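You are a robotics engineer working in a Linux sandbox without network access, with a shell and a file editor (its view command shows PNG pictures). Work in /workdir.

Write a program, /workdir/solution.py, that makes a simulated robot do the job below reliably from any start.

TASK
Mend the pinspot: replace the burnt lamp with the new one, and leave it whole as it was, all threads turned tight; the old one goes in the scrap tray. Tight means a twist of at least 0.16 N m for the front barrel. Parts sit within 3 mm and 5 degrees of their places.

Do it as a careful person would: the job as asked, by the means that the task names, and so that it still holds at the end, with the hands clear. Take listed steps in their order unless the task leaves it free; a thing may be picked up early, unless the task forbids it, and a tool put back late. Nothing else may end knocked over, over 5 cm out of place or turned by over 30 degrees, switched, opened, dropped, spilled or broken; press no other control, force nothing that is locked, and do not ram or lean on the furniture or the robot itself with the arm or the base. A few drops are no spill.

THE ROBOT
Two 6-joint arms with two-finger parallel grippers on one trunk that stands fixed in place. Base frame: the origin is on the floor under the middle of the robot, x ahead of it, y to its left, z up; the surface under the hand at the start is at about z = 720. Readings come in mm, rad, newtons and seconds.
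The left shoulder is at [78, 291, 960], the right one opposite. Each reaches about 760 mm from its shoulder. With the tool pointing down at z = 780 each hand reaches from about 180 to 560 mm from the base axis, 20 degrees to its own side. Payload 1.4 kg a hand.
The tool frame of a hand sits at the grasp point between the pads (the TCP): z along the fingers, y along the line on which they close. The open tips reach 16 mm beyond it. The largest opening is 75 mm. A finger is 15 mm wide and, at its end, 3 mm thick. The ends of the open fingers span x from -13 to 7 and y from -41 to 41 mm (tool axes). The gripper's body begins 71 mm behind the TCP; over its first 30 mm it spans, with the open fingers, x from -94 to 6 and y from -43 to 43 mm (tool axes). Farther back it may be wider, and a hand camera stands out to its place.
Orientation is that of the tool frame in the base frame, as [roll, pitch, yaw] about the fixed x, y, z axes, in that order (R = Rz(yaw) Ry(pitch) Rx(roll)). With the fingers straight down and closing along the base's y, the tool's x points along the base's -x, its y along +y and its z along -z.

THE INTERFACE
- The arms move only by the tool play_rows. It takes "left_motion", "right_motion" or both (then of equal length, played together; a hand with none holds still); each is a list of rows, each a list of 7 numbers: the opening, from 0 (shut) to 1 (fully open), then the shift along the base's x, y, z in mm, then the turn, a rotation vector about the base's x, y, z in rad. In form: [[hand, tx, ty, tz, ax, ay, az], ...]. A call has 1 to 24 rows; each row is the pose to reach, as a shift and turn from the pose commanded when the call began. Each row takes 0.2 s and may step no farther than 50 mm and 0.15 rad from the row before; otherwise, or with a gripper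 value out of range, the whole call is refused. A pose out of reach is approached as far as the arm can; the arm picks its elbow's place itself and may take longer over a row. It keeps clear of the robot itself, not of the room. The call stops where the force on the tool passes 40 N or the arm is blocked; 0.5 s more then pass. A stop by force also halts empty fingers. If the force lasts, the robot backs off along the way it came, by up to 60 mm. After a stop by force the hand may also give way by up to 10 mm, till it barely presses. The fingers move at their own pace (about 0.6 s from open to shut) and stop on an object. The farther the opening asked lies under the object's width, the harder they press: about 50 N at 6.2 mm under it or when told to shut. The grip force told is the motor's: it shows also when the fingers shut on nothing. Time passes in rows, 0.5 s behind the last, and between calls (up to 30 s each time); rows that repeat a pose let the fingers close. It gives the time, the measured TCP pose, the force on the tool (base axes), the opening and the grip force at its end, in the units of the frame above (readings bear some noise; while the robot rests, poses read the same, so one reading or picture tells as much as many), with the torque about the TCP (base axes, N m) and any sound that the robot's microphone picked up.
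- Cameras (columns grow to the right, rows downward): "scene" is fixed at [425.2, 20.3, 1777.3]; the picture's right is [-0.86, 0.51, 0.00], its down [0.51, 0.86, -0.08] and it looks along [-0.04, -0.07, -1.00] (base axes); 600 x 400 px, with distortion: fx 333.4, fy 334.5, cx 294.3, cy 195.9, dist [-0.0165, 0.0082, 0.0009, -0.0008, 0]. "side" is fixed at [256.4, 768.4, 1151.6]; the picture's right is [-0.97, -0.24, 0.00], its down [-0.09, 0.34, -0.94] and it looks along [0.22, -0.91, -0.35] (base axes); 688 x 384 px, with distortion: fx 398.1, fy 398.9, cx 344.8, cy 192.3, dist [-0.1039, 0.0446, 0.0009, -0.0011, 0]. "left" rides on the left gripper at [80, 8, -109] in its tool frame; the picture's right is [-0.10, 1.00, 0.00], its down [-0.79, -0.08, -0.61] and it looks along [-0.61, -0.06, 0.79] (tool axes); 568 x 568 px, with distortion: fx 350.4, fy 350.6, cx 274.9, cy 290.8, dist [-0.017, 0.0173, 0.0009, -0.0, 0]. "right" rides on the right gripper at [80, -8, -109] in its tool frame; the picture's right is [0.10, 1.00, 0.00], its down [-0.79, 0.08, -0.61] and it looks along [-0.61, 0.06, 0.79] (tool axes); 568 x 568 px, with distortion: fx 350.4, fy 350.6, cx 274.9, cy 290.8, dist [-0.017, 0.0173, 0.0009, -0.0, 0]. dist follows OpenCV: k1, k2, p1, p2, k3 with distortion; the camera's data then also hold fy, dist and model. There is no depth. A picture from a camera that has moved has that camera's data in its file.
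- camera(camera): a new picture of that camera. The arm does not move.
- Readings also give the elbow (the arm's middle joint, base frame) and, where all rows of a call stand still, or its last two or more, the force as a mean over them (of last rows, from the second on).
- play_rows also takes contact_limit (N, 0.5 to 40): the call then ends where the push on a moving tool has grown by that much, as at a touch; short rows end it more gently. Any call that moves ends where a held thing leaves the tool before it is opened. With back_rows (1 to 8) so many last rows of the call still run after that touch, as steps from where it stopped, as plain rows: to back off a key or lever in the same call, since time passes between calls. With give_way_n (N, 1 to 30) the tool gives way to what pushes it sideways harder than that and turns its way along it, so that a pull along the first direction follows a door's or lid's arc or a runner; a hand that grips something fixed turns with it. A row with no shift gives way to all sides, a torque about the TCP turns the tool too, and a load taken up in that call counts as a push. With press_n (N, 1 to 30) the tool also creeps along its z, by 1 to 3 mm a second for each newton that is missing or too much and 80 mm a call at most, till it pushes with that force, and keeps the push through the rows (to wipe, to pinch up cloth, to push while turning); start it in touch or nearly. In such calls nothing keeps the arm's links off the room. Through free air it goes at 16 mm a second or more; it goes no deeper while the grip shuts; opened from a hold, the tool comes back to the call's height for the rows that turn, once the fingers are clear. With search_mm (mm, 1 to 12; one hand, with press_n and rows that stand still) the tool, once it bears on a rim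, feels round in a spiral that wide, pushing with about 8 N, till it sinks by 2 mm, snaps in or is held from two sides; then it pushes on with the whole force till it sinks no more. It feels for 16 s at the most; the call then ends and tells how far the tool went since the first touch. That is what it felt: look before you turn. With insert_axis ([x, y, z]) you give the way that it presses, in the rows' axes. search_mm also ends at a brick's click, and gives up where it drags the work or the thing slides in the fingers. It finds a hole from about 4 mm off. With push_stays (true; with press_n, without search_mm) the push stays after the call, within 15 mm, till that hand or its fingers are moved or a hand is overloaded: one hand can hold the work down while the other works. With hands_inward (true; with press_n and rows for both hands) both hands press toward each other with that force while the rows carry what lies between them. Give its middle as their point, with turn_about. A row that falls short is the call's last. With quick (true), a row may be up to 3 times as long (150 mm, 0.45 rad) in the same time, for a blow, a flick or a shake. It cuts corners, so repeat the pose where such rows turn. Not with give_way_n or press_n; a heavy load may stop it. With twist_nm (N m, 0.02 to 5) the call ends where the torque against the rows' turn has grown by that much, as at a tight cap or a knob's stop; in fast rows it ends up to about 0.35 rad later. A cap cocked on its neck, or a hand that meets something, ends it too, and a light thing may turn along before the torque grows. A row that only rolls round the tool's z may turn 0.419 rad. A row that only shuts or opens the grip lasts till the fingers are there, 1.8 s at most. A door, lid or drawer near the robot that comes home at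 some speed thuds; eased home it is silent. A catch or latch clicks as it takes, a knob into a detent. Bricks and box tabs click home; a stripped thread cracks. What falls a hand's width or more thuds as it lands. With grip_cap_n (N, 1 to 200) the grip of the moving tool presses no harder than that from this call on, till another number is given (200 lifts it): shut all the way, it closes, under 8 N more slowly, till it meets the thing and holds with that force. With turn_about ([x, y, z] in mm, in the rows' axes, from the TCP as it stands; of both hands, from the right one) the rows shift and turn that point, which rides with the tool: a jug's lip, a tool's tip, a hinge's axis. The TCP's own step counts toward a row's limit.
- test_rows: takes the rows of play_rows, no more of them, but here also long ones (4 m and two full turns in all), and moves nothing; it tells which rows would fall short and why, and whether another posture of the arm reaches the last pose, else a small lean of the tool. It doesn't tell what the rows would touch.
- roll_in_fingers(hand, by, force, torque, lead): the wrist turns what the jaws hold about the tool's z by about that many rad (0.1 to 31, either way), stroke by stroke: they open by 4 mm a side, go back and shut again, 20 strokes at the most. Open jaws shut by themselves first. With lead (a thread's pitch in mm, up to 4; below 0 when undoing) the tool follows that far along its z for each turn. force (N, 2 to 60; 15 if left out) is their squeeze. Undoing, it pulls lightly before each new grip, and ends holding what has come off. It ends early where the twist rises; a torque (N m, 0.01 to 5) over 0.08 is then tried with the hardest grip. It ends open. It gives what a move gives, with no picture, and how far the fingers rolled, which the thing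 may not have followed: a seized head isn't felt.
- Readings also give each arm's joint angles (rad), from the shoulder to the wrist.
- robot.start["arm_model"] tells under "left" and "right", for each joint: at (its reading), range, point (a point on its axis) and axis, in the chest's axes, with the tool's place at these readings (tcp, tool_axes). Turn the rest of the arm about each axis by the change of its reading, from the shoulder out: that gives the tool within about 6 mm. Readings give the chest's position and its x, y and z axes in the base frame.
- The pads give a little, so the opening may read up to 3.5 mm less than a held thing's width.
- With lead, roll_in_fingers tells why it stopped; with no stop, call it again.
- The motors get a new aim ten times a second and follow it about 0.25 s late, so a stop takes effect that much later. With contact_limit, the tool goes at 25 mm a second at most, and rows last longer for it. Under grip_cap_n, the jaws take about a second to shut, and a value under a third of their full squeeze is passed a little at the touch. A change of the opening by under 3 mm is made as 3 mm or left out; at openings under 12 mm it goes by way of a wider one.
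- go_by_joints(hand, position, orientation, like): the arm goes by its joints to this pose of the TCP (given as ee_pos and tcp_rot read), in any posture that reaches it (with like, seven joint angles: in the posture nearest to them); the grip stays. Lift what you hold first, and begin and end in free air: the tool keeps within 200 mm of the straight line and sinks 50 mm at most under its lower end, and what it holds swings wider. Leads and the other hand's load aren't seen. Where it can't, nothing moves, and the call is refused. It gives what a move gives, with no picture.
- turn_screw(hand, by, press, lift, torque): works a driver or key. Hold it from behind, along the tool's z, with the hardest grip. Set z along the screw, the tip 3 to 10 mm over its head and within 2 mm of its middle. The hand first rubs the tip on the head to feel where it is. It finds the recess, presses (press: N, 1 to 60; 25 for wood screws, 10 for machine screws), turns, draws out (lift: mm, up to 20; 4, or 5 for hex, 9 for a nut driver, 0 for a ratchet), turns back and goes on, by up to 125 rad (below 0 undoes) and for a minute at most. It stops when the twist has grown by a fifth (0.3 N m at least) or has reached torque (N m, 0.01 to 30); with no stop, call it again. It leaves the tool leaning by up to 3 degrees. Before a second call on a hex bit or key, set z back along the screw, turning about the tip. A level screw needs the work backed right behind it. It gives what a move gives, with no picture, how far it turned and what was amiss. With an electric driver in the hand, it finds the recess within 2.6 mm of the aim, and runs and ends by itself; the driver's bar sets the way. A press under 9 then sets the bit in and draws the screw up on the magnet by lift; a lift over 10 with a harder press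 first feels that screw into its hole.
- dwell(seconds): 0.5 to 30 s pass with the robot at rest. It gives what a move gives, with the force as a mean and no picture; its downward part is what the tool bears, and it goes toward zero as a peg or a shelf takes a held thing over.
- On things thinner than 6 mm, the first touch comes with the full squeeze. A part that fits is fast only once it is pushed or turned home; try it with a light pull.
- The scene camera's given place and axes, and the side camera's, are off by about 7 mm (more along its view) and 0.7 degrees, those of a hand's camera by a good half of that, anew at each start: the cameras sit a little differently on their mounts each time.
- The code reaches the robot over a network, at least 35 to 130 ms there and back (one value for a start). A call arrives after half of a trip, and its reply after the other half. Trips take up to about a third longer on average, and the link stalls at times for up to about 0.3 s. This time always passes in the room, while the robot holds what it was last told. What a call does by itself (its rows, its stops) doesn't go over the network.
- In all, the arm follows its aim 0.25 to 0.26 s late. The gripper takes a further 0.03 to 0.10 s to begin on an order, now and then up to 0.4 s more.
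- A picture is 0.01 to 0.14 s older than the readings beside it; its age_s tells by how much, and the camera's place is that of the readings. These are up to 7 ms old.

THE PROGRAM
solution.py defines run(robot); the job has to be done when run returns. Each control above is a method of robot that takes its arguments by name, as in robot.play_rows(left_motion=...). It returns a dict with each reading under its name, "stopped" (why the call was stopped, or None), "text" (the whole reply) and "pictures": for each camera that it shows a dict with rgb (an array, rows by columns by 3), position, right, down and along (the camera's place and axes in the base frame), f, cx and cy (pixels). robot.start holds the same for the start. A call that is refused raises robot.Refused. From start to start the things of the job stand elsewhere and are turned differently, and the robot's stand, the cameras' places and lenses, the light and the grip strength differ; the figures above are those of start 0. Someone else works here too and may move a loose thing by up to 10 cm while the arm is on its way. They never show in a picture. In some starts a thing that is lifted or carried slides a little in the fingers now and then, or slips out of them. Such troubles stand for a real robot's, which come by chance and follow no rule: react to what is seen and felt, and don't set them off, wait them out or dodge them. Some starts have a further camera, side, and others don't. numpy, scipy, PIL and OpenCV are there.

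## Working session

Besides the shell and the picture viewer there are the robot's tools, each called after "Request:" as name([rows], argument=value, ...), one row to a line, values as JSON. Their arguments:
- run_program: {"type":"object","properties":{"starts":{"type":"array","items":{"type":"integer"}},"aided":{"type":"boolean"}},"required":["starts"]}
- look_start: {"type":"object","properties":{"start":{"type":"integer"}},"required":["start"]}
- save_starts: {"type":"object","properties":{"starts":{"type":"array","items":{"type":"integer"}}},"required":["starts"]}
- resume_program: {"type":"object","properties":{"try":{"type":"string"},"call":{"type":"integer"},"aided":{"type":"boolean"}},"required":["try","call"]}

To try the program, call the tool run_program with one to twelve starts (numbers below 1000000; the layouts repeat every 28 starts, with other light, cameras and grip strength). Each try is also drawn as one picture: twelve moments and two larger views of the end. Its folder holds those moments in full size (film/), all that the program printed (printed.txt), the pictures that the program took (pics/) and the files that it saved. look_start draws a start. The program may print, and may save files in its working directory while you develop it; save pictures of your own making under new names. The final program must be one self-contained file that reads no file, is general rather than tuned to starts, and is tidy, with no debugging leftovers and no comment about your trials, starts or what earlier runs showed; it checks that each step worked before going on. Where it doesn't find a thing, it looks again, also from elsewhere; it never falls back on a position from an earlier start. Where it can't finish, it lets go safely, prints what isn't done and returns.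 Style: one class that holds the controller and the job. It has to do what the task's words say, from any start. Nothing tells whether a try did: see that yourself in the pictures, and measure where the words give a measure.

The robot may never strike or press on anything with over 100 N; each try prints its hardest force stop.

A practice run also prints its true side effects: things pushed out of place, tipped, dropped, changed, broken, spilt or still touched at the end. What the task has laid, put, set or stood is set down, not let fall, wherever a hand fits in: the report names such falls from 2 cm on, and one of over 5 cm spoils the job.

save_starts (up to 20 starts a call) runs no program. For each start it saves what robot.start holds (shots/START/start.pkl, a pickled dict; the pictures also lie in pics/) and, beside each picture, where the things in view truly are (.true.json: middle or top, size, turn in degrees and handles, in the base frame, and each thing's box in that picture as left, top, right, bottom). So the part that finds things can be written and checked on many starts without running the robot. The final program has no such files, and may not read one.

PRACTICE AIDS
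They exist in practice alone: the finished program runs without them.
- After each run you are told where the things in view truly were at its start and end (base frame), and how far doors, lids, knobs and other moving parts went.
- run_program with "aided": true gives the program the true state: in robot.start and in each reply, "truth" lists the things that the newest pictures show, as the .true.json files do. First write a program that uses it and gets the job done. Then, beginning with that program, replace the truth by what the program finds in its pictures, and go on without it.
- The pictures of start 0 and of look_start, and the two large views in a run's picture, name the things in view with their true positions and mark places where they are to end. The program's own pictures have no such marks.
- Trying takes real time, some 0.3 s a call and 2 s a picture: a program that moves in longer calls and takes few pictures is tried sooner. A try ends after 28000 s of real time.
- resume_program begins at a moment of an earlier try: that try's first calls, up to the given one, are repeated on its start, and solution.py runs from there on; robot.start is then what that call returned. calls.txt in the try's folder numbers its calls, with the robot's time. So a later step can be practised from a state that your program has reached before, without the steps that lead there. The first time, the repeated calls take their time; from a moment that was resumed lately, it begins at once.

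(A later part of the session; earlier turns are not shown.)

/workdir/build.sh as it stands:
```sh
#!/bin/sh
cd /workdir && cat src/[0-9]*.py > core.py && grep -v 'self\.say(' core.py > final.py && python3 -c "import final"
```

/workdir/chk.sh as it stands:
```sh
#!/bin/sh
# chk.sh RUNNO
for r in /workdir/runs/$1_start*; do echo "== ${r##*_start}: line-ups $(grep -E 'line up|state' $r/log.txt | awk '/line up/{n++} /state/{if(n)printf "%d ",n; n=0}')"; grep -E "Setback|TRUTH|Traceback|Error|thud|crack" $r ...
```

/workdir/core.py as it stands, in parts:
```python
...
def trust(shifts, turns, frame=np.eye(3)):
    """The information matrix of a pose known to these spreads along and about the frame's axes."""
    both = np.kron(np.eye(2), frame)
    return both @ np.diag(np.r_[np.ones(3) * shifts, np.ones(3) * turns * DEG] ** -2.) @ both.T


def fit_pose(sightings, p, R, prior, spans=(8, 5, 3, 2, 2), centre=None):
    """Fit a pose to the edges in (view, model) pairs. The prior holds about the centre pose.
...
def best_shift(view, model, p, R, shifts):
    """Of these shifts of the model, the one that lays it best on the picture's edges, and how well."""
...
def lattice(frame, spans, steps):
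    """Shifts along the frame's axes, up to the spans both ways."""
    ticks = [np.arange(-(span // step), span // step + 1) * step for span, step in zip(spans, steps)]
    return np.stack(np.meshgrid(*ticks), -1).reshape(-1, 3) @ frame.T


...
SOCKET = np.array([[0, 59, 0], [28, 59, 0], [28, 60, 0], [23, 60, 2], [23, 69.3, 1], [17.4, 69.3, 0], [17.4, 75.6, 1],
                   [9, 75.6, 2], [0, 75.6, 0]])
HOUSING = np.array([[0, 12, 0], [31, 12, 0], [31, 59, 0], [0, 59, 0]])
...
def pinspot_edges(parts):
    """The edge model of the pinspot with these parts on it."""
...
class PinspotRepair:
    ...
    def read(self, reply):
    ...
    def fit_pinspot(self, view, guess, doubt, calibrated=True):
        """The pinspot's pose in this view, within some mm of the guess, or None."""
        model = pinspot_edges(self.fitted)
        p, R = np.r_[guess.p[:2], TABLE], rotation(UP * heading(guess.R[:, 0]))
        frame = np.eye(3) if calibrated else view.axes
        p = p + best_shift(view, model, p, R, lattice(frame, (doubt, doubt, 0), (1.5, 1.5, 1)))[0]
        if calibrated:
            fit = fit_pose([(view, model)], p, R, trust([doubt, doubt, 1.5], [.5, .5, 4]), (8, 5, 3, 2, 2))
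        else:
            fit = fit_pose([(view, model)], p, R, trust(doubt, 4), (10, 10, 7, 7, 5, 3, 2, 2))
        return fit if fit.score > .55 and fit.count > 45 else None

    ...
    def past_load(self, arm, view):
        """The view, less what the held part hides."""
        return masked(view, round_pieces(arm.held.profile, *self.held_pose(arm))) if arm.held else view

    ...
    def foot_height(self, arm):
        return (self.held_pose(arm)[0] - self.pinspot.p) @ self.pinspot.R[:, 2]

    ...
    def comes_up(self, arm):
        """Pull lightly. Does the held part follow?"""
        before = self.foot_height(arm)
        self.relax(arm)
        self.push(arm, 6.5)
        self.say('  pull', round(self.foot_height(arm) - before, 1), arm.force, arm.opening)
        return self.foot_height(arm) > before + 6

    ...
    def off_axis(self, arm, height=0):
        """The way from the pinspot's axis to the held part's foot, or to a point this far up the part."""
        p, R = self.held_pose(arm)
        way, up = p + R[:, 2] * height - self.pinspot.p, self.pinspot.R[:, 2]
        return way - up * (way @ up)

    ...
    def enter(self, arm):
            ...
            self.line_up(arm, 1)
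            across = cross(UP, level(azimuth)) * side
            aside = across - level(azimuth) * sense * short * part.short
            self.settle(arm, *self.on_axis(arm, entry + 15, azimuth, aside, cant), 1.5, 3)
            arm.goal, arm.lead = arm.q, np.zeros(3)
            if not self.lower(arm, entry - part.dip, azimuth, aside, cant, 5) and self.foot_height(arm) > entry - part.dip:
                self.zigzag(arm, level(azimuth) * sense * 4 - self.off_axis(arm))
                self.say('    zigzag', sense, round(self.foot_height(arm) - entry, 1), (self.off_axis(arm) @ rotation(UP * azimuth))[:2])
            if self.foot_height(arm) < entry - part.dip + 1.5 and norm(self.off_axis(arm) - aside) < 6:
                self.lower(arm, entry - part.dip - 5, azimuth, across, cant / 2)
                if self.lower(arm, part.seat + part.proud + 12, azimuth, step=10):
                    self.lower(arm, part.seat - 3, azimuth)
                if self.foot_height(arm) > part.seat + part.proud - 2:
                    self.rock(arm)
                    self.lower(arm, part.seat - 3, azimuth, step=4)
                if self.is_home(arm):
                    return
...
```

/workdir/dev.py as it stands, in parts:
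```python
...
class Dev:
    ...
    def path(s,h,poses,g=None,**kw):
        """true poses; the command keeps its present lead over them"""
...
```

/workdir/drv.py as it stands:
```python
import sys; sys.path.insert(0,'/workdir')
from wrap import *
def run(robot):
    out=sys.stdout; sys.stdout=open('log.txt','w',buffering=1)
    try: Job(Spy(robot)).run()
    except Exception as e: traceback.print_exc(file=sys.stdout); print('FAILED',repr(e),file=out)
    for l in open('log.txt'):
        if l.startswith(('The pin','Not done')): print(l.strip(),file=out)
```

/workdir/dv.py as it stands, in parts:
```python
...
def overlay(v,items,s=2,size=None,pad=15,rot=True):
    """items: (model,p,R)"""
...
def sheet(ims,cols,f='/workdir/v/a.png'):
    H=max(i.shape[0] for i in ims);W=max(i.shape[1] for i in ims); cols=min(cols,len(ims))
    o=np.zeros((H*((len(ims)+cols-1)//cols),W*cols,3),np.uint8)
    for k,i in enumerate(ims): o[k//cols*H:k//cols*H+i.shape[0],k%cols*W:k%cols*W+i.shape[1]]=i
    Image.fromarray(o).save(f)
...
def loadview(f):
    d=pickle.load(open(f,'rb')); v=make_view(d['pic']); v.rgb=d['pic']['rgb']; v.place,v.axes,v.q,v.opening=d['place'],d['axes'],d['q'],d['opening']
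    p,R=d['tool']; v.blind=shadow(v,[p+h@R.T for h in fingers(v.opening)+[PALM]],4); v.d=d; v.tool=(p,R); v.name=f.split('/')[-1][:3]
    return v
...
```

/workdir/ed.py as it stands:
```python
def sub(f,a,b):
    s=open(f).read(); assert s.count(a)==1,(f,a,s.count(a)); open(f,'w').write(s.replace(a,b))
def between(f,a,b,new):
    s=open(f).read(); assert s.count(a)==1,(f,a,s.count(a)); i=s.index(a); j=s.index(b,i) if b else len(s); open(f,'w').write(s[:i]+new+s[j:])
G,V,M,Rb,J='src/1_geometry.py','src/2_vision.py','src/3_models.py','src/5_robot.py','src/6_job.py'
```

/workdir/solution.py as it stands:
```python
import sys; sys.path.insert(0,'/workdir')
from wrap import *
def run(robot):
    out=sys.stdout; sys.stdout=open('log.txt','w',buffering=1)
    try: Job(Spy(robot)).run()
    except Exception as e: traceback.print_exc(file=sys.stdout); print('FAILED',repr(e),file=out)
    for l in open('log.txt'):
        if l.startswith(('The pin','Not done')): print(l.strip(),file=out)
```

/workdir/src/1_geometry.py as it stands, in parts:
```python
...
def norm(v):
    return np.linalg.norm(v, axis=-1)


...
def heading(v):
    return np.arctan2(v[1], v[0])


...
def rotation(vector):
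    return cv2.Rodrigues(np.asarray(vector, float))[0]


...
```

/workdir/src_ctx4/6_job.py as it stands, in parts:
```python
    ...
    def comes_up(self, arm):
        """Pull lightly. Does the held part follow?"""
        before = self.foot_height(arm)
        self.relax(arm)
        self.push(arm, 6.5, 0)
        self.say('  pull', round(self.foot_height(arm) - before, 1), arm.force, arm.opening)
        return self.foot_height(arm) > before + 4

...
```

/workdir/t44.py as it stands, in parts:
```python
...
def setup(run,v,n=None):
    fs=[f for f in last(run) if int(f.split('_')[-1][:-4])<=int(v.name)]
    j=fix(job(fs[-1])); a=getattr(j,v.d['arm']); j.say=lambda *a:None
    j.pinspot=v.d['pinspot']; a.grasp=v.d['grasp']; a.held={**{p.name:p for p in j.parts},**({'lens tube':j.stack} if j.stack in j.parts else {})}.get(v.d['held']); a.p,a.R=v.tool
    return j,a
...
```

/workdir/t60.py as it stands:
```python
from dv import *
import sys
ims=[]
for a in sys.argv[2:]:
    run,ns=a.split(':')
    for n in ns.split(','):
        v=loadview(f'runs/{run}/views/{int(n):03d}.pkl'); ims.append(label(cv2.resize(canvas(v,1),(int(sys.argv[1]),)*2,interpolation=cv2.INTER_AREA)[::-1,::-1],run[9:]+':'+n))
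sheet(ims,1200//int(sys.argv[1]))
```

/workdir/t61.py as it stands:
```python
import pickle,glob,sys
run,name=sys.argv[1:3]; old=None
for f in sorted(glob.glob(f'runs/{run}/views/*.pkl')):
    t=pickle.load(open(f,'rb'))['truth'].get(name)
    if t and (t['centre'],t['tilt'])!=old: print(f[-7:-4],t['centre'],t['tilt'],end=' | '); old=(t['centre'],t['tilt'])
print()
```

Request:
run_program(starts=[55,56,57,58,59,60,61,62,63,64,65,66], aided=true)

```text
start 55: the program ran to its end; ended at 945 s after 452 calls; force stops 0; side effects: none; picture: runs/060_start55/film.png
truly, at the start (base frame, mm): amber filter lens middle [505.0, 30.0, 848.0], turned -90.0 degrees; new lamp middle [397.0, 363.0, 733.0], turned -167.0 degrees; front barrel middle [505.0, 30.0, 826.0], turned -90.0 degrees; scrap tray top [644.0, -264.0, 724.0], turned -94.0 degrees; lamp block middle [439.0, 334.0, 729.0], turned -76.0 degrees; pinspot body middle [505.0, 30.0, 758.0], turned -90.0 degrees
truly, at the end (base frame, mm): lens tube middle [504.0, 31.0, 817.0], turned -92.0 degrees; amber filter lens middle [504.0, 30.0, 848.0], turned -90.0 degrees; new lamp middle [504.0, 30.0, 804.0], turned -168.0 degrees; front barrel middle [504.0, 30.0, 826.0], turned -142.0 degrees; burnt lamp middle [653.0, -267.0, 747.0], turned -146.0 degrees; scrap tray top [644.0, -264.0, 724.0], turned -94.0 degrees; lamp block middle [439.0, 334.0, 729.0], turned -76.0 degrees
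The pinspot is mended.

start 56: the program ran to its end; ended at 891 s after 439 calls; force stops 0; side effects: none; picture: runs/060_start56/film.png
truly, at the start (base frame, mm): amber filter lens middle [405.0, 30.0, 848.0], turned -90.0 degrees; new lamp middle [422.0, 278.0, 734.0], turned -62.0 degrees; front barrel middle [405.0, 30.0, 826.0], turned -90.0 degrees; scrap tray top [408.0, -300.0, 724.0], turned -52.0 degrees; pinspot body middle [405.0, 30.0, 758.0], turned -90.0 degrees; scrap tray middle [408.0, -300.0, 736.0], turned -52.0 degrees; lamp block middle [326.0, 314.0, 729.0], turned -77.0 degrees
truly, at the end (base frame, mm): lens tube middle [398.0, 26.0, 817.0], turned -95.0 degrees; amber filter lens middle [398.0, 27.0, 848.0], turned -94.0 degrees; new lamp middle [398.0, 26.0, 804.0], turned 145.0 degrees; front barrel middle [398.0, 26.0, 826.0], turned -84.0 degrees; burnt lamp middle [407.0, -299.0, 738.0], turned -147.0 degrees; scrap tray top [408.0, -300.0, 724.0], turned -52.0 degrees; lamp block middle [326.0, 314.0, 729.0], turned -77.0 degrees; scrap tray middle [408.0, -300.0, 736.0], turned -52.0 degrees
The pinspot is mended.

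start 57: the program ran to its end; ended at 1031 s after 513 calls; force stops 0; side effects: none; picture: runs/060_start57/film.png
truly, at the start (base frame, mm): amber filter lens middle [455.0, -20.0, 848.0], turned -90.0 degrees; new lamp middle [438.0, 264.0, 733.0], turned 97.0 degrees; front barrel middle [455.0, -20.0, 826.0], turned -90.0 degrees; scrap tray top [390.0, -321.0, 724.0], turned -61.0 degrees; lamp block middle [398.0, 225.0, 729.0], turned -118.0 degrees; pinspot body middle [455.0, -20.0, 758.0], turned -90.0 degrees; scrap tray middle [390.0, -321.0, 736.0], turned -61.0 degrees; pinspot leaflet middle [679.0, -52.0, 853.0], turned -94.0 degrees
truly, at the end (base frame, mm): amber filter lens middle [455.0, -20.0, 848.0], turned -86.0 degrees; new lamp middle [455.0, -20.0, 804.0], turned 120.0 degrees; front barrel middle [455.0, -20.0, 826.0], turned -161.0 degrees; burnt lamp middle [390.0, -318.0, 738.0], turned -175.0 degrees; scrap tray top [390.0, -321.0, 724.0], turned -61.0 degrees; scrap tray middle [390.0, -321.0, 736.0], turned -61.0 degrees; lamp block middle [397.0, 224.0, 729.0], turned -119.0 degrees
The pinspot is mended.

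start 58: the program ran to its end; ended at 945 s after 464 calls; force stops 0; side effects: none; picture: runs/060_start58/film.png
truly, at the start (base frame, mm): amber filter lens middle [455.0, -20.0, 848.0], turned -90.0 degrees; new lamp middle [523.0, 154.0, 734.0], turned 116.0 degrees; front barrel middle [455.0, -20.0, 826.0], turned -90.0 degrees; scrap tray top [459.0, -298.0, 724.0], turned -62.0 degrees; lamp block middle [383.0, 156.0, 729.0], turned -62.0 degrees; pinspot body middle [455.0, -20.0, 758.0], turned -90.0 degrees; scrap tray middle [459.0, -298.0, 736.0], turned -62.0 degrees
truly, at the end (base frame, mm): lens tube middle [454.0, -20.0, 817.0], turned -88.0 degrees; amber filter lens middle [454.0, -20.0, 848.0], turned -84.0 degrees; new lamp middle [455.0, -20.0, 804.0], turned 132.0 degrees; front barrel middle [455.0, -20.0, 826.0], turned -73.0 degrees; burnt lamp middle [458.0, -311.0, 738.0], turned -54.0 degrees; scrap tray top [459.0, -298.0, 724.0], turned -62.0 degrees; scrap tray middle [459.0, -298.0, 736.0], turned -62.0 degrees; lamp block middle [383.0, 156.0, 729.0], turned -62.0 degrees
The pinspot is mended.

start 59: the program ran to its end; ended at 957 s after 479 calls; force stops 0; side effects: none; picture: runs/060_start59/film.png
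truly, at the start (base frame, mm): amber filter lens middle [455.0, -20.0, 848.0], turned -90.0 degrees; new lamp middle [574.0, 183.0, 733.0], turned -162.0 degrees; front barrel middle [455.0, -20.0, 826.0], turned -90.0 degrees; scrap tray top [347.0, -197.0, 724.0], turned -93.0 degrees; scrap tray middle [347.0, -197.0, 736.0], turned -93.0 degrees; pinspot body middle [455.0, -20.0, 758.0], turned -90.0 degrees; lamp block middle [490.0, 154.0, 729.0], turned -90.0 degrees
truly, at the end (base frame, mm): lens tube middle [455.0, -19.0, 817.0], turned -94.0 degrees; amber filter lens middle [455.0, -20.0, 848.0], turned -93.0 degrees; new lamp middle [455.0, -20.0, 804.0], turned 111.0 degrees; front barrel middle [455.0, -20.0, 826.0], turned -70.0 degrees; burnt lamp middle [341.0, -210.0, 737.0], turned -62.0 degrees; scrap tray top [345.0, -196.0, 724.0], turned -92.0 degrees; scrap tray middle [345.0, -196.0, 736.0], turned -92.0 degrees; lamp block middle [490.0, 154.0, 729.0], turned -90.0 degrees
The pinspot is mended.

start 60: the program ran to its end; ended at 886 s after 433 calls; force stops 0; side effects: none; picture: runs/060_start60/film.png
truly, at the start (base frame, mm): amber filter lens middle [355.0, 30.0, 848.0], turned -90.0 degrees; new lamp middle [411.0, 350.0, 734.0], turned 86.0 degrees; front barrel middle [355.0, 30.0, 826.0], turned -90.0 degrees; scrap tray top [283.0, -200.0, 724.0], turned -95.0 degrees; lamp block middle [280.0, 180.0, 729.0], turned -79.0 degrees; scrap tray middle [283.0, -200.0, 736.0], turned -95.0 degrees; pinspot body middle [355.0, 30.0, 758.0], turned -90.0 degrees; pinspot leaflet middle [577.0, 121.0, 853.0], turned -90.0 degrees
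truly, at the end (base frame, mm): amber filter lens middle [355.0, 30.0, 848.0], turned -95.0 degrees; new lamp middle [355.0, 30.0, 804.0], turned 166.0 degrees; front barrel middle [355.0, 30.0, 826.0], turned -86.0 degrees; burnt lamp middle [279.0, -209.0, 738.0], turned -68.0 degrees; scrap tray top [283.0, -200.0, 724.0], turned -95.0 degrees; scrap tray middle [283.0, -200.0, 736.0], turned -95.0 degrees; lamp block middle [280.0, 180.0, 729.0], turned -79.0 degrees; pinspot body middle [355.0, 30.0, 758.0], turned -90.0 degrees
The pinspot is mended.

start 61: the program ran to its end; ended at 1121 s after 525 calls; force stops 0; side effects: none; picture: runs/060_start61/film.png
truly, at the start (base frame, mm): amber filter lens middle [505.0, 30.0, 848.0], turned -90.0 degrees; new lamp middle [447.0, 225.0, 733.0], turned 120.0 degrees; front barrel middle [505.0, 30.0, 826.0], turned -90.0 degrees; scrap tray top [445.0, -190.0, 724.0], turned -113.0 degrees; scrap tray middle [445.0, -190.0, 736.0], turned -113.0 degrees; pinspot body middle [505.0, 30.0, 758.0], turned -90.0 degrees; lamp block middle [516.0, 350.0, 729.0], turned -121.0 degrees
truly, at the end (base frame, mm): lens tube middle [504.0, 31.0, 817.0], turned -66.0 degrees; amber filter lens middle [504.0, 30.0, 848.0], turned -100.0 degrees; new lamp middle [505.0, 30.0, 804.0], turned 142.0 degrees; front barrel middle [505.0, 30.0, 826.0], turned -37.0 degrees; burnt lamp middle [443.0, -202.0, 738.0], turned -36.0 degrees; scrap tray top [445.0, -190.0, 724.0], turned -113.0 degrees; lamp block middle [516.0, 350.0, 729.0], turned -121.0 degrees; scrap tray middle [445.0, -190.0, 736.0], turned -113.0 degrees
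The pinspot is mended.

start 62: the program ran to its end; ended at 919 s after 444 calls; force stops 0; side effects: none; picture: runs/060_start62/film.png
truly, at the start (base frame, mm): amber filter lens middle [505.0, -70.0, 848.0], turned -90.0 degrees; new lamp middle [396.0, 46.0, 734.0], turned -113.0 degrees; front barrel middle [505.0, -70.0, 826.0], turned -90.0 degrees; scrap tray top [452.0, -355.0, 724.0], turned -91.0 degrees; pinspot body middle [505.0, -70.0, 758.0], turned -90.0 degrees; scrap tray middle [452.0, -355.0, 736.0], turned -91.0 degrees; lamp block middle [477.0, 256.0, 729.0], turned -90.0 degrees
truly, at the end (base frame, mm): amber filter lens middle [504.0, -71.0, 848.0], turned -88.0 degrees; new lamp middle [505.0, -70.0, 804.0], turned 95.0 degrees; front barrel middle [505.0, -70.0, 826.0], turned -78.0 degrees; burnt lamp middle [447.0, -357.0, 738.0], turned -170.0 degrees; scrap tray top [452.0, -355.0, 724.0], turned -91.0 degrees; scrap tray middle [452.0, -355.0, 736.0], turned -91.0 degrees; lamp block middle [477.0, 256.0, 729.0], turned -90.0 degrees
The pinspot is mended.

start 63: the program ran to its end; ended at 973 s after 473 calls; force stops 0; side effects: none; picture: runs/060_start63/film.png
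truly, at the start (base frame, mm): amber filter lens middle [505.0, 30.0, 848.0], turned -90.0 degrees; new lamp middle [495.0, 205.0, 734.0], turned -145.0 degrees; front barrel middle [505.0, 30.0, 826.0], turned -90.0 degrees; scrap tray top [400.0, -177.0, 724.0], turned -86.0 degrees; scrap tray middle [400.0, -177.0, 736.0], turned -86.0 degrees; pinspot body middle [505.0, 30.0, 758.0], turned -90.0 degrees; lamp block middle [517.0, 294.0, 729.0], turned -99.0 degrees
truly, at the end (base frame, mm): lens tube middle [506.0, 30.0, 817.0], turned -99.0 degrees; amber filter lens middle [506.0, 30.0, 848.0], turned -98.0 degrees; new lamp middle [505.0, 30.0, 804.0], turned 66.0 degrees; front barrel middle [505.0, 30.0, 826.0], turned -136.0 degrees; burnt lamp middle [402.0, -172.0, 738.0], turned 167.0 degrees; scrap tray top [400.0, -177.0, 724.0], turned -86.0 degrees; scrap tray middle [400.0, -177.0, 736.0], turned -86.0 degrees; lamp block middle [517.0, 294.0, 729.0], turned -99.0 degrees
The pinspot is mended.

start 64: the program ran to its end; ended at 1014 s after 491 calls; force stops 0; side effects: none; picture: runs/060_start64/film.png
truly, at the start (base frame, mm): amber filter lens middle [455.0, 30.0, 848.0], turned -90.0 degrees; new lamp middle [618.0, 90.0, 734.0], turned -52.0 degrees; front barrel middle [455.0, 30.0, 826.0], turned -90.0 degrees; scrap tray top [460.0, -256.0, 724.0], turned -82.0 degrees; pinspot body middle [455.0, 30.0, 758.0], turned -90.0 degrees; scrap tray middle [460.0, -256.0, 736.0], turned -82.0 degrees; lamp block middle [595.0, 304.0, 729.0], turned -106.0 degrees
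truly, at the end (base frame, mm): lens tube middle [455.0, 29.0, 817.0], turned -100.0 degrees; amber filter lens middle [454.0, 29.0, 848.0], turned -95.0 degrees; new lamp middle [455.0, 30.0, 804.0], turned 172.0 degrees; front barrel middle [455.0, 30.0, 826.0], turned -66.0 degrees; burnt lamp middle [459.0, -250.0, 738.0], turned -168.0 degrees; scrap tray top [460.0, -256.0, 724.0], turned -82.0 degrees; scrap tray middle [460.0, -256.0, 736.0], turned -82.0 degrees; lamp block middle [595.0, 304.0, 729.0], turned -106.0 degrees
The pinspot is mended.

start 65: the program ran to its end; ended at 917 s after 460 calls; force stops 0; side effects: none; picture: runs/060_start65/film.png
truly, at the start (base frame, mm): amber filter lens middle [355.0, 30.0, 848.0], turned -90.0 degrees; new lamp middle [497.0, 179.0, 734.0], turned -151.0 degrees; front barrel middle [355.0, 30.0, 826.0], turned -90.0 degrees; scrap tray top [326.0, -274.0, 724.0], turned -113.0 degrees; pinspot body middle [355.0, 30.0, 758.0], turned -90.0 degrees; scrap tray middle [326.0, -274.0, 736.0], turned -113.0 degrees; pinspot leaflet middle [579.0, -105.0, 853.0], turned -82.0 degrees; lamp block middle [378.0, 349.0, 729.0], turned -110.0 degrees
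truly, at the end (base frame, mm): amber filter lens middle [346.0, 18.0, 848.0], turned -84.0 degrees; new lamp middle [346.0, 17.0, 804.0], turned 123.0 degrees; front barrel middle [346.0, 17.0, 826.0], turned -71.0 degrees; burnt lamp middle [325.0, -270.0, 738.0], turned -139.0 degrees; scrap tray top [326.0, -274.0, 724.0], turned -113.0 degrees; scrap tray middle [326.0, -274.0, 736.0], turned -113.0 degrees; lamp block middle [378.0, 349.0, 729.0], turned -110.0 degrees
The pinspot is mended.

start 66: the program ran to its end; ended at 881 s after 427 calls; force stops 0; side effects: none; picture: runs/060_start66/film.png
truly, at the start (base frame, mm): amber filter lens middle [405.0, 30.0, 848.0], turned -90.0 degrees; new lamp middle [535.0, 275.0, 734.0], turned -20.0 degrees; front barrel middle [405.0, 30.0, 826.0], turned -90.0 degrees; scrap tray top [477.0, -284.0, 724.0], turned -80.0 degrees; pinspot body middle [405.0, 30.0, 758.0], turned -90.0 degrees; lamp block middle [436.0, 294.0, 729.0], turned -117.0 degrees; scrap tray middle [477.0, -284.0, 736.0], turned -80.0 degrees; pinspot leaflet middle [676.0, -25.0, 853.0], turned -86.0 degrees
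truly, at the end (base frame, mm): lens tube middle [405.0, 30.0, 817.0], turned -92.0 degrees; amber filter lens middle [405.0, 30.0, 848.0], turned -94.0 degrees; new lamp middle [405.0, 30.0, 804.0], turned 158.0 degrees; front barrel middle [405.0, 30.0, 826.0], turned -68.0 degrees; burnt lamp middle [476.0, -286.0, 738.0], turned 159.0 degrees; scrap tray top [477.0, -284.0, 724.0], turned -80.0 degrees; lamp block middle [436.0, 294.0, 729.0], turned -117.0 degrees; scrap tray middle [477.0, -284.0, 736.0], turned -80.0 degrees
The pinspot is mended.
```

```bash
cd /workdir; ./chk.sh 060 10; grep "zigzag\|missed by" runs/060_start*/log.txt | cut -c1-120 | head -20
```

```text
== 55: line-ups 3 2 3 
== 56: line-ups 3 2 2 
== 57: line-ups 3 2 2 
      1 Setback: the right arm was stopped in row 7 (right hand): the held thing left the tool; the commanded pose is now the measured one.
== 58: line-ups 3 2 3 
      1       322 TRUTH front barrel [349.0, -173.0, 766.0] -> [402.0, -134.0, 766.0] tilt 0
      1 Setback: the front barrel is not where it was.
== 59: line-ups 3 2 2 
== 60: line-ups 2 2 2 
== 61: line-ups 3 2 2 2 
      1 Setback: the lens tube slipped out from under the lens.
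      1 Setback: the pinspot is not where it was.
== 62: line-ups 3 2 2 
== 63: line-ups 3 2 2 
      1 Setback: the left arm was stopped in row 9 (left hand): the held thing left the tool; the commanded pose is now the measured one.
== 64: line-ups 3 2 3 
== 65: line-ups 3 2 2 
      1       171 TRUTH amber filter lens [355.0, 30.0, 848.0] -> [346.0, 18.0, 848.0] tilt 0
      1       171 TRUTH pinspot body [355.0, 30.0, 758.0] -> [346.0, 17.0, 758.0] tilt 0
      1 Setback: the pinspot is not where it was.
== 66: line-ups 3 2 2 
runs/060_start55/log.txt:[345 t712 c31]     zigzag 1 -4.5 [ 0.1 -0.8]
runs/060_start56/log.txt:[255 t520 c22]     zigzag 1 -3.2 [-1.2 -1.3]
runs/060_start58/log.txt:[349 t708 c32]     zigzag 1 -2.0 [ 1.4 -0.1]
runs/060_start61/log.txt:[382 t814 c37]     zigzag -1 -0.6 [ 2.  -0.6]
runs/060_start64/log.txt:[359 t750 c34]     zigzag 1 -5.6 [ 1.  -0.7]
```

```bash
cd /workdir; awk '/^\[15[0-9] /,/^\[185 /' runs/060_start65/log.txt | cut -c1-150 | head -24; echo; python3 t61.py 060_start56 'pinspot body'; python3 t61.py 060_start65 'pinspot body'; echo; awk '/^\[33[0-9] /,/^\[372 /' runs/060_start55/log.txt | cut -c1-130 | head -40
```

```text
[151 t292 c12]   pull 0.7 [ 0.   0.  -5.7] 53.9
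[156 t302 c12]   restroke (array([-0.3,  0.2,  0.2]), 0.69, 96)
[162 t315 c12]   pull 5.8 [ 0.   0.1 -2.6] 55.5
[167 t324 c13]   restroke (array([-0.1,  0.1,  0.1]), 0.68, 97)
      171 TRUTH amber filter lens [355.0, 30.0, 848.0] -> [346.0, 18.0, 848.0] tilt 0
      171 TRUTH pinspot body [355.0, 30.0, 758.0] -> [346.0, 17.0, 758.0] tilt 0
[173 t339 c13]   pull 9.4 [ 1.9  0.2 -2.1] 50.7
[176 t344 c13]   grasp 0.58 [38.3 -0.8 43.1] [-23.1   0.1 -52.4] SLID
[176 t344 c13]   lifted 33.7
[176 t344 c13] state ['burnt lamp', 'tube with the lens'] held [None, 'front barrel'] scrapped False tight False
[179 t353 c14]   grasp 0.79 [37.5 -1.1 42.4] [-19.2   1.3 -54. ] 
[181 t358 c14]   at spot [ 3.7  2.6 -1.7]
[185 t363 c14]   loose front barrel (array([ 399.4, -138.2,  764.7]), array([-0.,  0.,  1.]), 0.63, np.float64(1.34))

003 [405.0, 30.0, 758.0] 0 | 428 [398.0, 26.0, 758.0] 0 | 
003 [355.0, 30.0, 758.0] 0 | 176 [346.0, 17.0, 758.0] 0 | 

[331 t683 c29]   at grip [-1.  -1.2 -1.9]
[333 t687 c30] state ['new lamp', 'tube with the lens'] held [None, 'front barrel'] scrapped True tight False
[336 t695 c31]   grasp 0.85 [27.9 -0.1 49.7] [-30.    0.3 -48.8] 
[336 t695 c31]   below 0.8 -0.1
[336 t695 c31]   line up [  3.2  -4.5 166.4] pin 0.9 112 [488.5  17.8 720.8] [-0.   0.1]
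[338 t697 c31]   grasp 0.8 [27.8 -0.1 49.8] [-29.9   0.3 -48.9] 
[338 t697 c31]   below 0.66 0.0
[338 t697 c31]   line up [  0.3  -0.1 156.6] pin 0.9 112 [488.5  18.3 720.9] [-0.   0.1]
[340 t702 c31]     lower 10.2 lag 1.2 drift [-0.5  1. ] [ 2.1  2.2 -1.4]
[341 t704 c31]     lower 7.8 lag 3.7 drift [0.7 0.3] [ 0.7  1.4 -1. ]
[342 t705 c31]     lower 3.4 lag 4.3 drift [-0.1  0.2] [-3.2 -1.8 -1.7]
[343 t707 c31]     lower 2.1 lag 8.0 drift [0.9 0.1] [1.3 0.7 1.7]
[344 t708 c31]     lower 0.8 lag 11.7 drift [ 2.5 -0.3] [2.3 2.1 2.1]
[345 t712 c31]     zigzag 1 -4.5 [ 0.1 -0.8]
[348 t716 c32]   grasp 0.89 [28.2 -0.1 49.4] [-30.3   0.2 -48.6] 
[348 t716 c32]   below 0.79 -0.1
[348 t716 c32]   line up [  2.2   2.8 164.9] pin 0.9 112 [488.9  18.2 720.8] [-0.   0.1]
[351 t722 c32]     lower 11.4 lag 2.3 drift [ 0.6 -0.5] [ 2.2  2.1 -1.3]
[352 t724 c32]     lower 6.4 lag 2.3 drift [-0.1  0. ] [ 2.3  1.4 -0.5]
[353 t725 c32]     lower 3.9 lag 4.8 drift [0.4 0.1] [ 2.4  0.8 -0.4]
[354 t727 c32]     lower -0.7 lag 5.3 drift [0.3 0. ] [ 1.2  0.6 -0.4]
[355 t729 c32]     lower -2.5 lag 8.5 drift [ 1.5 -0.5] [1.6 1.7 0.2]
[356 t730 c32]     lower -7.5 lag 8.5 drift [ 0.8 -0.3] [0.  0.5 0.1]
[357 t732 c32]     lower -10.4 lag 10.5 drift [ 0.8 -0.2] [ 0.9  0.2 -1. ]
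[358 t734 c32]     lower -13.6 lag 12.4 drift [0.9 0.2] [ 0.4 -0.8 -0.1]
[359 t736 c32]     lower -23.9 lag 8.0 drift [-2.2  0.1] [-2.3 -0.9 -1.4]
[360 t738 c32]     lower -33.5 lag 8.5 drift [-1.2  0.3] [-2.8 -1.3 -0.6]
[361 t740 c32]     lower -42.4 lag 9.6 drift [-1.  -0.2] [-0.2  0.1 -0.7]
[362 t741 c32]     lower -50.6 lag 11.4 drift [-1.1 -0.3] [-1.7  0.5 -0.6]
[363 t743 c32]     lower -62.0 lag 10.0 drift [-0.9  0.1] [-1.1  1.  -1. ]
[364 t745 c32]     lower -67.5 lag 10.5 drift [-0.9  0.2] [ 0.3 -0.3 -0.6]
[365 t746 c32]     lower -68.7 lag 15.3 drift [-0.7 -0.2] [-1.5  0.   3. ]
[368 t752 c32] state ['new lamp', 'tube with the lens', 'front barrel'] held [None, None] scrapped True tight False
[375 t764 c32]   at grip [ 0.6 -0.3 -1.7]
[380 t771 c32]   restroke (array([-1.4, -0.2,  0.7]), 0.78, 112)
[383 t780 c32]   stroke [-2.5 -2.2  2.1] [  9. -10.   5.] 55.1 None
[387 t788 c33]   restroke (array([-0. , -0.3,  0.1]), 0.73, 106)
[389 t797 c33]   stroke [-2.8 -2.7  0.8] [ 27. -14.   8.] 53.9 None
[393 t804 c33]   restroke (array([-0.2,  0.4,  0.1]), 0.8, 117)
[396 t814 c33]   stroke [2.2 1.4 3.2] [-17.  21.   7.] 55.4 None
```

```bash
cd /workdir; grep -v "restroke\|stroke\|  plug\|unplug\|lower\|side" runs/060_start61/log.txt | awk '/^\[16[0-9] /{f=1} f' | cut -c1-170 | head -75
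```

```text
[160 t336 c13]   grasp 0.89 [38.3  0.1 43.6] [-37.3  -0.2 -43.5] 
[160 t336 c13]   lifted 32.0
[160 t336 c13] state ['burnt lamp', 'tube with the lens'] held [None, 'front barrel'] scrapped False tight False
[163 t344 c14]   grasp 0.85 [38.2  0.1 43.5] [-37.1  -0.1 -43.7] 
[165 t350 c14]   at spot [ 1.1  1.4 -1. ]
[169 t356 c14]   loose front barrel (array([373.4, -42.6, 766. ]), array([ 0., -0.,  1.]), 0.78, np.float64(1.39))
[169 t356 c14] state ['burnt lamp', 'tube with the lens'] held [None, None] scrapped False tight False
[174 t367 c15]   at grip [-0.3 -0.3 -1.1]
[178 t374 c15]   lens 0.52 tube 0.87 61
[178 t374 c15]   grasp 0.59 [48.2 -0.7 73.6] [-31.2   0.2 -48. ] SLID
[178 t374 c15]   lifted -38.9
[180 t379 c16]   lens 0.05 tube 0.24 14
[180 t379 c16] 
Setback: the lens tube slipped out from under the lens.
[183 t383 c16]   fell back? 0.71 113 0.2 0.99
[183 t383 c16] state ['burnt lamp', 'lens tube'] held [None, 'filter lens'] scrapped False tight False
[186 t391 c17]   grasp 0.56 [ 9.8 -0.1 22.1] [-24.5   0.7 -51.8] 
[188 t397 c17]   at spot [ 1.   0.3 -2.8]
[192 t402 c17]   loose filter lens (array([ 453.8, -366.1,  727.1]), array([-0.,  0.,  1.]), 0.74, np.float64(1.71))
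[192 t402 c17] state ['burnt lamp', 'lens tube'] held [None, None] scrapped False tight False
[198 t416 c18]   at grip [-0.7  0.4 -2.9]
[202 t422 c18]   grasp 0.79 [12.1  0.  25. ] [-36.8  -0.1 -43.9] 
[202 t422 c18]   lifted 22.8
[202 t422 c18] state ['burnt lamp'] held [None, 'lens tube'] scrapped False tight False
[205 t431 c19]   grasp 0.67 [ 9.2  0.2 23.7] [-29.2  -0.4 -49.3] 
[207 t437 c19]   at spot [ 0.5  1.9 -2.9]
[211 t442 c20]   loose lens tube (array([ 593.5, -236.6,  745.5]), array([-0., -0.,  1.]), 0.61, np.float64(1.19))
[211 t442 c20] state ['burnt lamp'] held [None, None] scrapped False tight False
[216 t453 c20]   at grip [ 0.1  0.8 -0.5]
[227 t482 c21]   hold [-32, 34, 13] -50 45 [ 1.8 -4.  -1.5] [-0.8  1.5  9.3]
     232 heard pop
[237 t504 c21]   grasp 0.91 [22.2  0.6 36.1] [-31.6  -0.8 -47.8] 
[237 t504 c21]   lifted 65.6
[237 t504 c21] state [] held [None, 'burnt lamp'] scrapped False tight False
[243 t523 c24]   grasp 0.97 [21.8  0.7 37.2] [-31.8  -1.  -47.7] 
[245 t529 c24]   at spot [-1.6 -0.7 -4.1]
[249 t534 c25]   loose burnt lamp (array([ 441.1, -205.2,  736. ]), array([0.2, 0.9, 0.2]), 0.82, np.float64(1.51))
[251 t540 c26]   loose burnt lamp (array([ 443.6, -206.7,  734.7]), array([0.2, 0.9, 0.2]), 0.83, np.float64(1.53))
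[251 t540 c26]   scrapped (array([ 437.9, -228.6,  728.9]), np.float64(1.53)) True
[251 t540 c26] state [] held [None, None] scrapped True tight False
[254 t549 c26]   loose new lamp (array([446.6, 225.4, 734.8]), array([ 0.5, -0.8,  0.3]), 0.67, np.float64(1.42))
[258 t557 c26]   at grip [-0.2  0.9 -1.1]
[260 t561 c26] state [] held ['new lamp', None] scrapped True tight False
[265 t574 c28] 
Setback: the pinspot is not where it was.
[272 t591 c29]   grasp 0.77 [32.9 -0.3 26.2] [-42.7   0.  -38.2] 
[274 t597 c29]   at spot [2.2 0.5 5.9]
[278 t603 c29]   loose new lamp (array([397.1, 174. , 733.1]), array([-0.4, -0.9,  0.3]), 0.66, np.float64(1.44))
[278 t603 c29] state [] held [None, None] scrapped True tight False
[280 t604 c30]   loose new lamp (array([397.1, 174.2, 733. ]), array([-0.4, -0.9,  0.3]), 0.66, np.float64(1.45))
[284 t612 c30]   at grip [-0.5  0.9 -1.9]
[286 t616 c30] state [] held ['new lamp', None] scrapped True tight False
[292 t630 c31]   grasp 0.81 [30.1 -0.8 32.1] [-41.9   0.7 -39. ] 
[292 t630 c31]   line up [ -1.1  -0.3 111.1] pin 0.72 74 [508.2  29.3 720.5] [ 0.2 -0.2]
[295 t633 c31]   grasp 0.7 [30.  -0.9 31.7] [-41.9   1.5 -39.1] 
[295 t633 c31]   line up [ 0.1  1.2 93. ] pin 0.8 88 [507.4  28.6 720.6] [ 0.3 -0.3]
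[306 t651 c32]   grasp 0.72 [30.6 -0.8 31.3] [-41.1   1.3 -39.9] 
[306 t651 c32]   line up [ 0.   0.2 62.2] pin 0.82 84 [506.9  28.  720.5] [ 0.3 -0.3]
[309 t657 c32] state ['new lamp'] held [None, None] scrapped True tight False
[315 t671 c32]   at grip [ 0.7 -0.2 -1.5]
     321 heard snap
[324 t691 c32] state ['new lamp'] held [None, None] scrapped True tight False
[327 t701 c33]   loose lens tube (array([ 594.1, -235.9,  745.1]), array([-0., -0.,  1.]), 0.67, np.float64(1.38))
[332 t710 c33]   at grip [ 0.7  0.5 -0.8]
[334 t715 c33] state ['new lamp'] held [None, 'lens tube'] scrapped True tight False
[337 t723 c34]   grasp 0.8 [14.2  0.1 26.7] [-28.   -0.2 -50. ] 
[337 t723 c34]   line up [  4.4   1.2 147. ] pin 0.83 82 [507.9  29.1 720.2] [0.1 0.1]
[339 t726 c34]   grasp 0.82 [14.3  0.1 26.7] [-28.1  -0.2 -50. ] 
[339 t726 c34]   line up [  0.1  -1.6 122. ] pin 0.88 120 [507.6  29.9 720.5] [0.2 0.1]
[360 t766 c35] state ['new lamp', 'lens tube'] held [None, None] scrapped True tight False
[362 t771 c35]   loose filter lens (array([ 454.9, -366.6,  727.1]), array([-0.,  0.,  1.]), 0.83, np.float64(1.8))
[365 t778 c35]   at grip [ 0.7 -0.   0.9]
[367 t783 c35] state ['new lamp', 'lens tube'] held [None, 'filter lens'] scrapped True tight False
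[370 t792 c36]   grasp 0.72 [ 7.6  0.  27.8] [-32.    0.3 -47.5] 
[370 t792 c36]   below 0.64 0.7
```

```bash
cd /workdir; python3 - <<'E'
import re,glob
L=[]
for f in sorted(glob.glob('runs/0[56][016]_start*/log.txt')+glob.glob('runs/047_start*/log.txt')):
    t=open(f).read().split("held [None, 'front barrel']")[0]
    P=[(float(a),float(b.split()[2])) for a,b in re.findall(r'pull (\S+) \[(.*?)\]',t)]
    if P: L.append((f.split('/')[1][9:],P))
print('last',sorted(P[-1] for _,P in L)[:10])
print('others',sorted([(p,n) for n,P in L for p in P[:-1]])[::-1][:10])
E
cat > t71.py <<'E'
from t44 import *
import sys
ims=[]
for arg in sys.argv[1:]:
    run,n=arg.split(':'); v=loadview(f'runs/{run}/views/{int(n):03d}.pkl'); j,a=setup(run,v); w=j.past_load(a,v); P=j.pinspot; model=pinspot_edges(j.fitted)
    p,R=np.r_[P.p[:2],720],rotation(UP*heading(P.R[:,0])); sh=best_shift(w,model,p,R,lattice(np.eye(3),(6,6,0),(1.5,1.5,1)))[0]
    f=fit_pose([(w,model)],p+sh,R,trust([6,6,1.5],[.5,.5,4]),(8,5,3,2,2)); print(arg,a.name,sh,f.p-p,f.score,f.count,[x.name for x in j.fitted])
    ims.append(overlay(w,[(model,f.p,f.R)],s=2,size=600))
sheet(ims,2)
E
ls runs/060_start61/views | tr '\n' ' ' | grep -o "2[56][0-9]"| tr '\n' ' '; python3 t71.py 060_start61:265 060_start61:291
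```

```text
last [(7.4, -2.1), (7.5, -2.9), (7.5, -2.7), (7.7, -2.8), (8.0, -2.8), (8.1, -2.4), (8.3, -2.9), (8.4, -2.3), (8.4, -1.9), (8.6, -2.8)]
others [((5.8, -2.6), '65'), ((2.2, -5.3), '61'), ((2.1, -5.3), '48'), ((2.0, -4.7), '43'), ((1.9, -4.9), '40'), ((1.9, -8.4), '43'), ((1.8, -3.4), '50'), ((1.8, -4.0), '48'), ((1.8, -5.4), '43'), ((1.8, -6.1), '54')]
251 254 264 265 060_start61:265 left [ 4.5 -3.   0. ] [ 3.1 -2.4  0.8] 0.6617647058823529 45 []
060_start61:291 left [1.5 0.  0. ] [0.7 1.1 0.5] 0.7184466019417476 74 []
```

View /workdir/v/a.png

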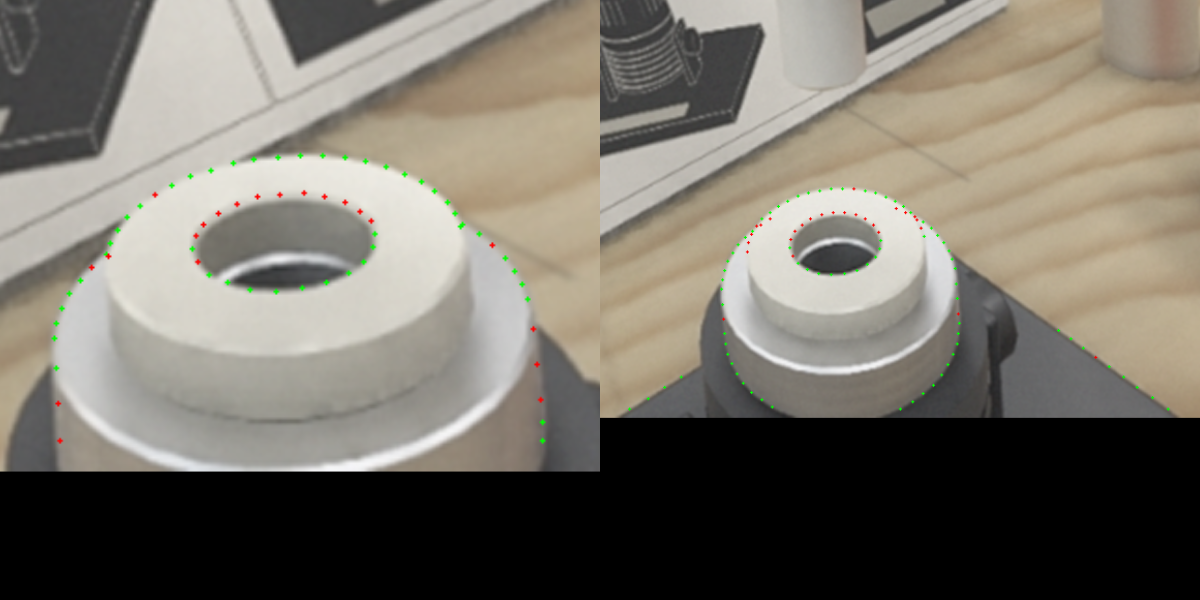

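```bash
cd /workdir; cat > t72.py <<'E'
from t44 import *
import core
V=[]
for run in [os.path.basename(r) for r in sorted(glob.glob('runs/060_start*'))]:
    log=open(f'runs/{run}/log.txt').read()
    for n in re.findall(r'\[(\d+) t\d+ c\d+\]   side',log)[:2]:
        v=loadview(f'runs/{run}/views/{int(n)-1:03d}.pkl'); j,a=setup(run,v); V.append((j,a,v))
for r in (8.2,8.4,8.6,8.8,9):
    SOCKET[-2,0]=r; F=[j.fit_pinspot(j.past_load(a,v),v.d['pinspot'],6) for j,a,v in V]
    print(r,np.mean([f.score for f in F if f]).round(3),min(f.count for f in F if f),sum(f is None for f in F))
E
python3 t72.py
```

```text
8.2 0.79 73 0
8.4 0.821 76 0
8.6 0.862 83 0
8.8 0.846 79 0
9 0.799 72 0
```

```bash
cd /workdir; python3 - <<'E'
from ed import *
sub(M,'[9, 75.6, 2], [0, 75.6, 0]','[8.65, 75.6, 2], [0, 75.6, 0]')
sub(Rb,'fit.score > .55 and fit.count > 45','fit.score > .55 and fit.count > 35')
sub(J,'return self.foot_height(arm) > before + 6','return self.foot_height(arm) > before + 4')
sub(J,'if self.foot_height(arm) < entry - part.dip + 1.5 and norm(self.off_axis(arm) - aside) < 6:','if self.foot_height(arm) < entry - 1.5 and norm(self.off_axis(arm) - aside) < 6:')
E
./build.sh; cp drv.py solution.py; grep -A3 "at spot" runs/060_start55/log.txt | grep -A2 -B1 "burnt lamp (" | cut -c1-150; python3 t60.py 400 060_start55:$(grep "loose burnt" runs/060_start55/log.txt | sed 's/\[\([0-9]*\) .*/\1/' | tr '\n' ',' | sed 's/,$//')
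```

```text
[218 t461 c20]   at spot [ 5.4 -0.6  1.2]
[222 t466 c20]   loose burnt lamp (array([ 632.1, -285.2,  749.6]), array([-0., -0.,  1.]), 0.79, np.float64(1.49))
[224 t470 c21]   loose burnt lamp (array([ 633. , -285. ,  746.4]), array([-0., -0.,  1.]), 0.78, np.float64(1.44))
[224 t470 c21]   scrapped (array([ 633.1, -285. ,  723.1]), np.float64(1.44)) True
--
```

View /workdir/v/a.png

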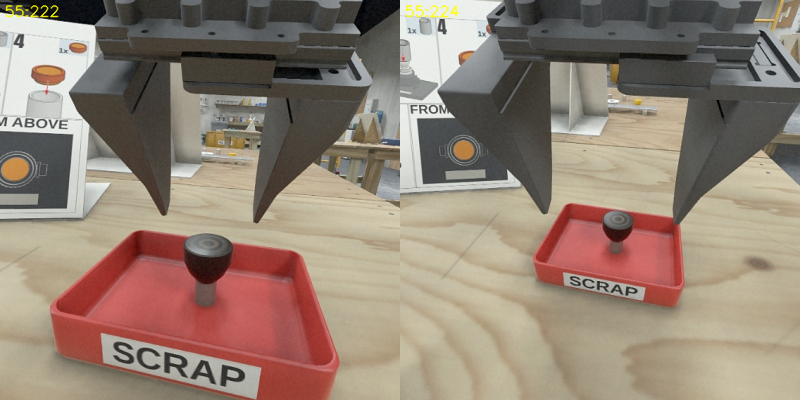

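```bash
cd /workdir && ls && cat build.sh && ./build.sh && wc -l final.py core.py && cat drv.py
```

```text
__pycache__
build.sh
cal0.pkl
cal3.pkl
calib.pkl
chk.sh
core.py
dev.py
drops.txt
drv.py
drv2.py
dv.py
e1.py
e2.py
e3.py
e4.py
e5.py
e6.py
ed.py
fallback_043.py
fallback_056.py
final.py
fing.pkl
fit.py
kin.py
mont.py
mount.pkl
pics
prof.py
res.sh
runs
sfm.py
shots
solution.py
src
src_ctx3
src_ctx4
src_ctx5
src_ctx6
src_ctx7
start0
summ.py
t1.py
t10.py
t11.py
t12.py
t13.py
t14.py
t15.py
t16.py
t17.py
t18.py
t19.py
t2.py
t20.py
t21.py
t22.py
t22b.py
t23.py
t24.py
t25.py
t26.py
t27.py
t28.py
t29.py
t3.py
t30.py
t31.py
t32.py
t33.py
t34.py
t35.py
t36.py
t37.py
t38.py
t4.py
t40.py
t41.py
t42.py
t43.py
t44.py
t45.py
t46.py
t47.py
t48.py
t49.py
t5.py
t50.py
t51.py
t52.py
t53.py
t54.py
t55.py
t56.py
t57.py
t58.py
t59.py
t6.py
t60.py
t61.py
t62.py
t63.py
t64.py
t65.py
t66.py
t67.py
t68.py
t69.py
t7.py
t70.py
t71.py
t72.py
t8.py
t9.py
v
v0.pkl
vis.py
wrap.py
#!/bin/sh
cd /workdir && cat src/[0-9]*.py > core.py && grep -v 'self\.say(' core.py > final.py && python3 -c "import final"
  1679 final.py
  1702 core.py
  3381 total
import sys; sys.path.insert(0,'/workdir')
from wrap import *
def run(robot):
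    out=sys.stdout; sys.stdout=open('log.txt','w',buffering=1)
    try: Job(Spy(robot)).run()
    except Exception as e: traceback.print_exc(file=sys.stdout); print('FAILED',repr(e),file=out)
    for l in open('log.txt'):
        if l.startswith(('The pin','Not done')): print(l.strip(),file=out)
```

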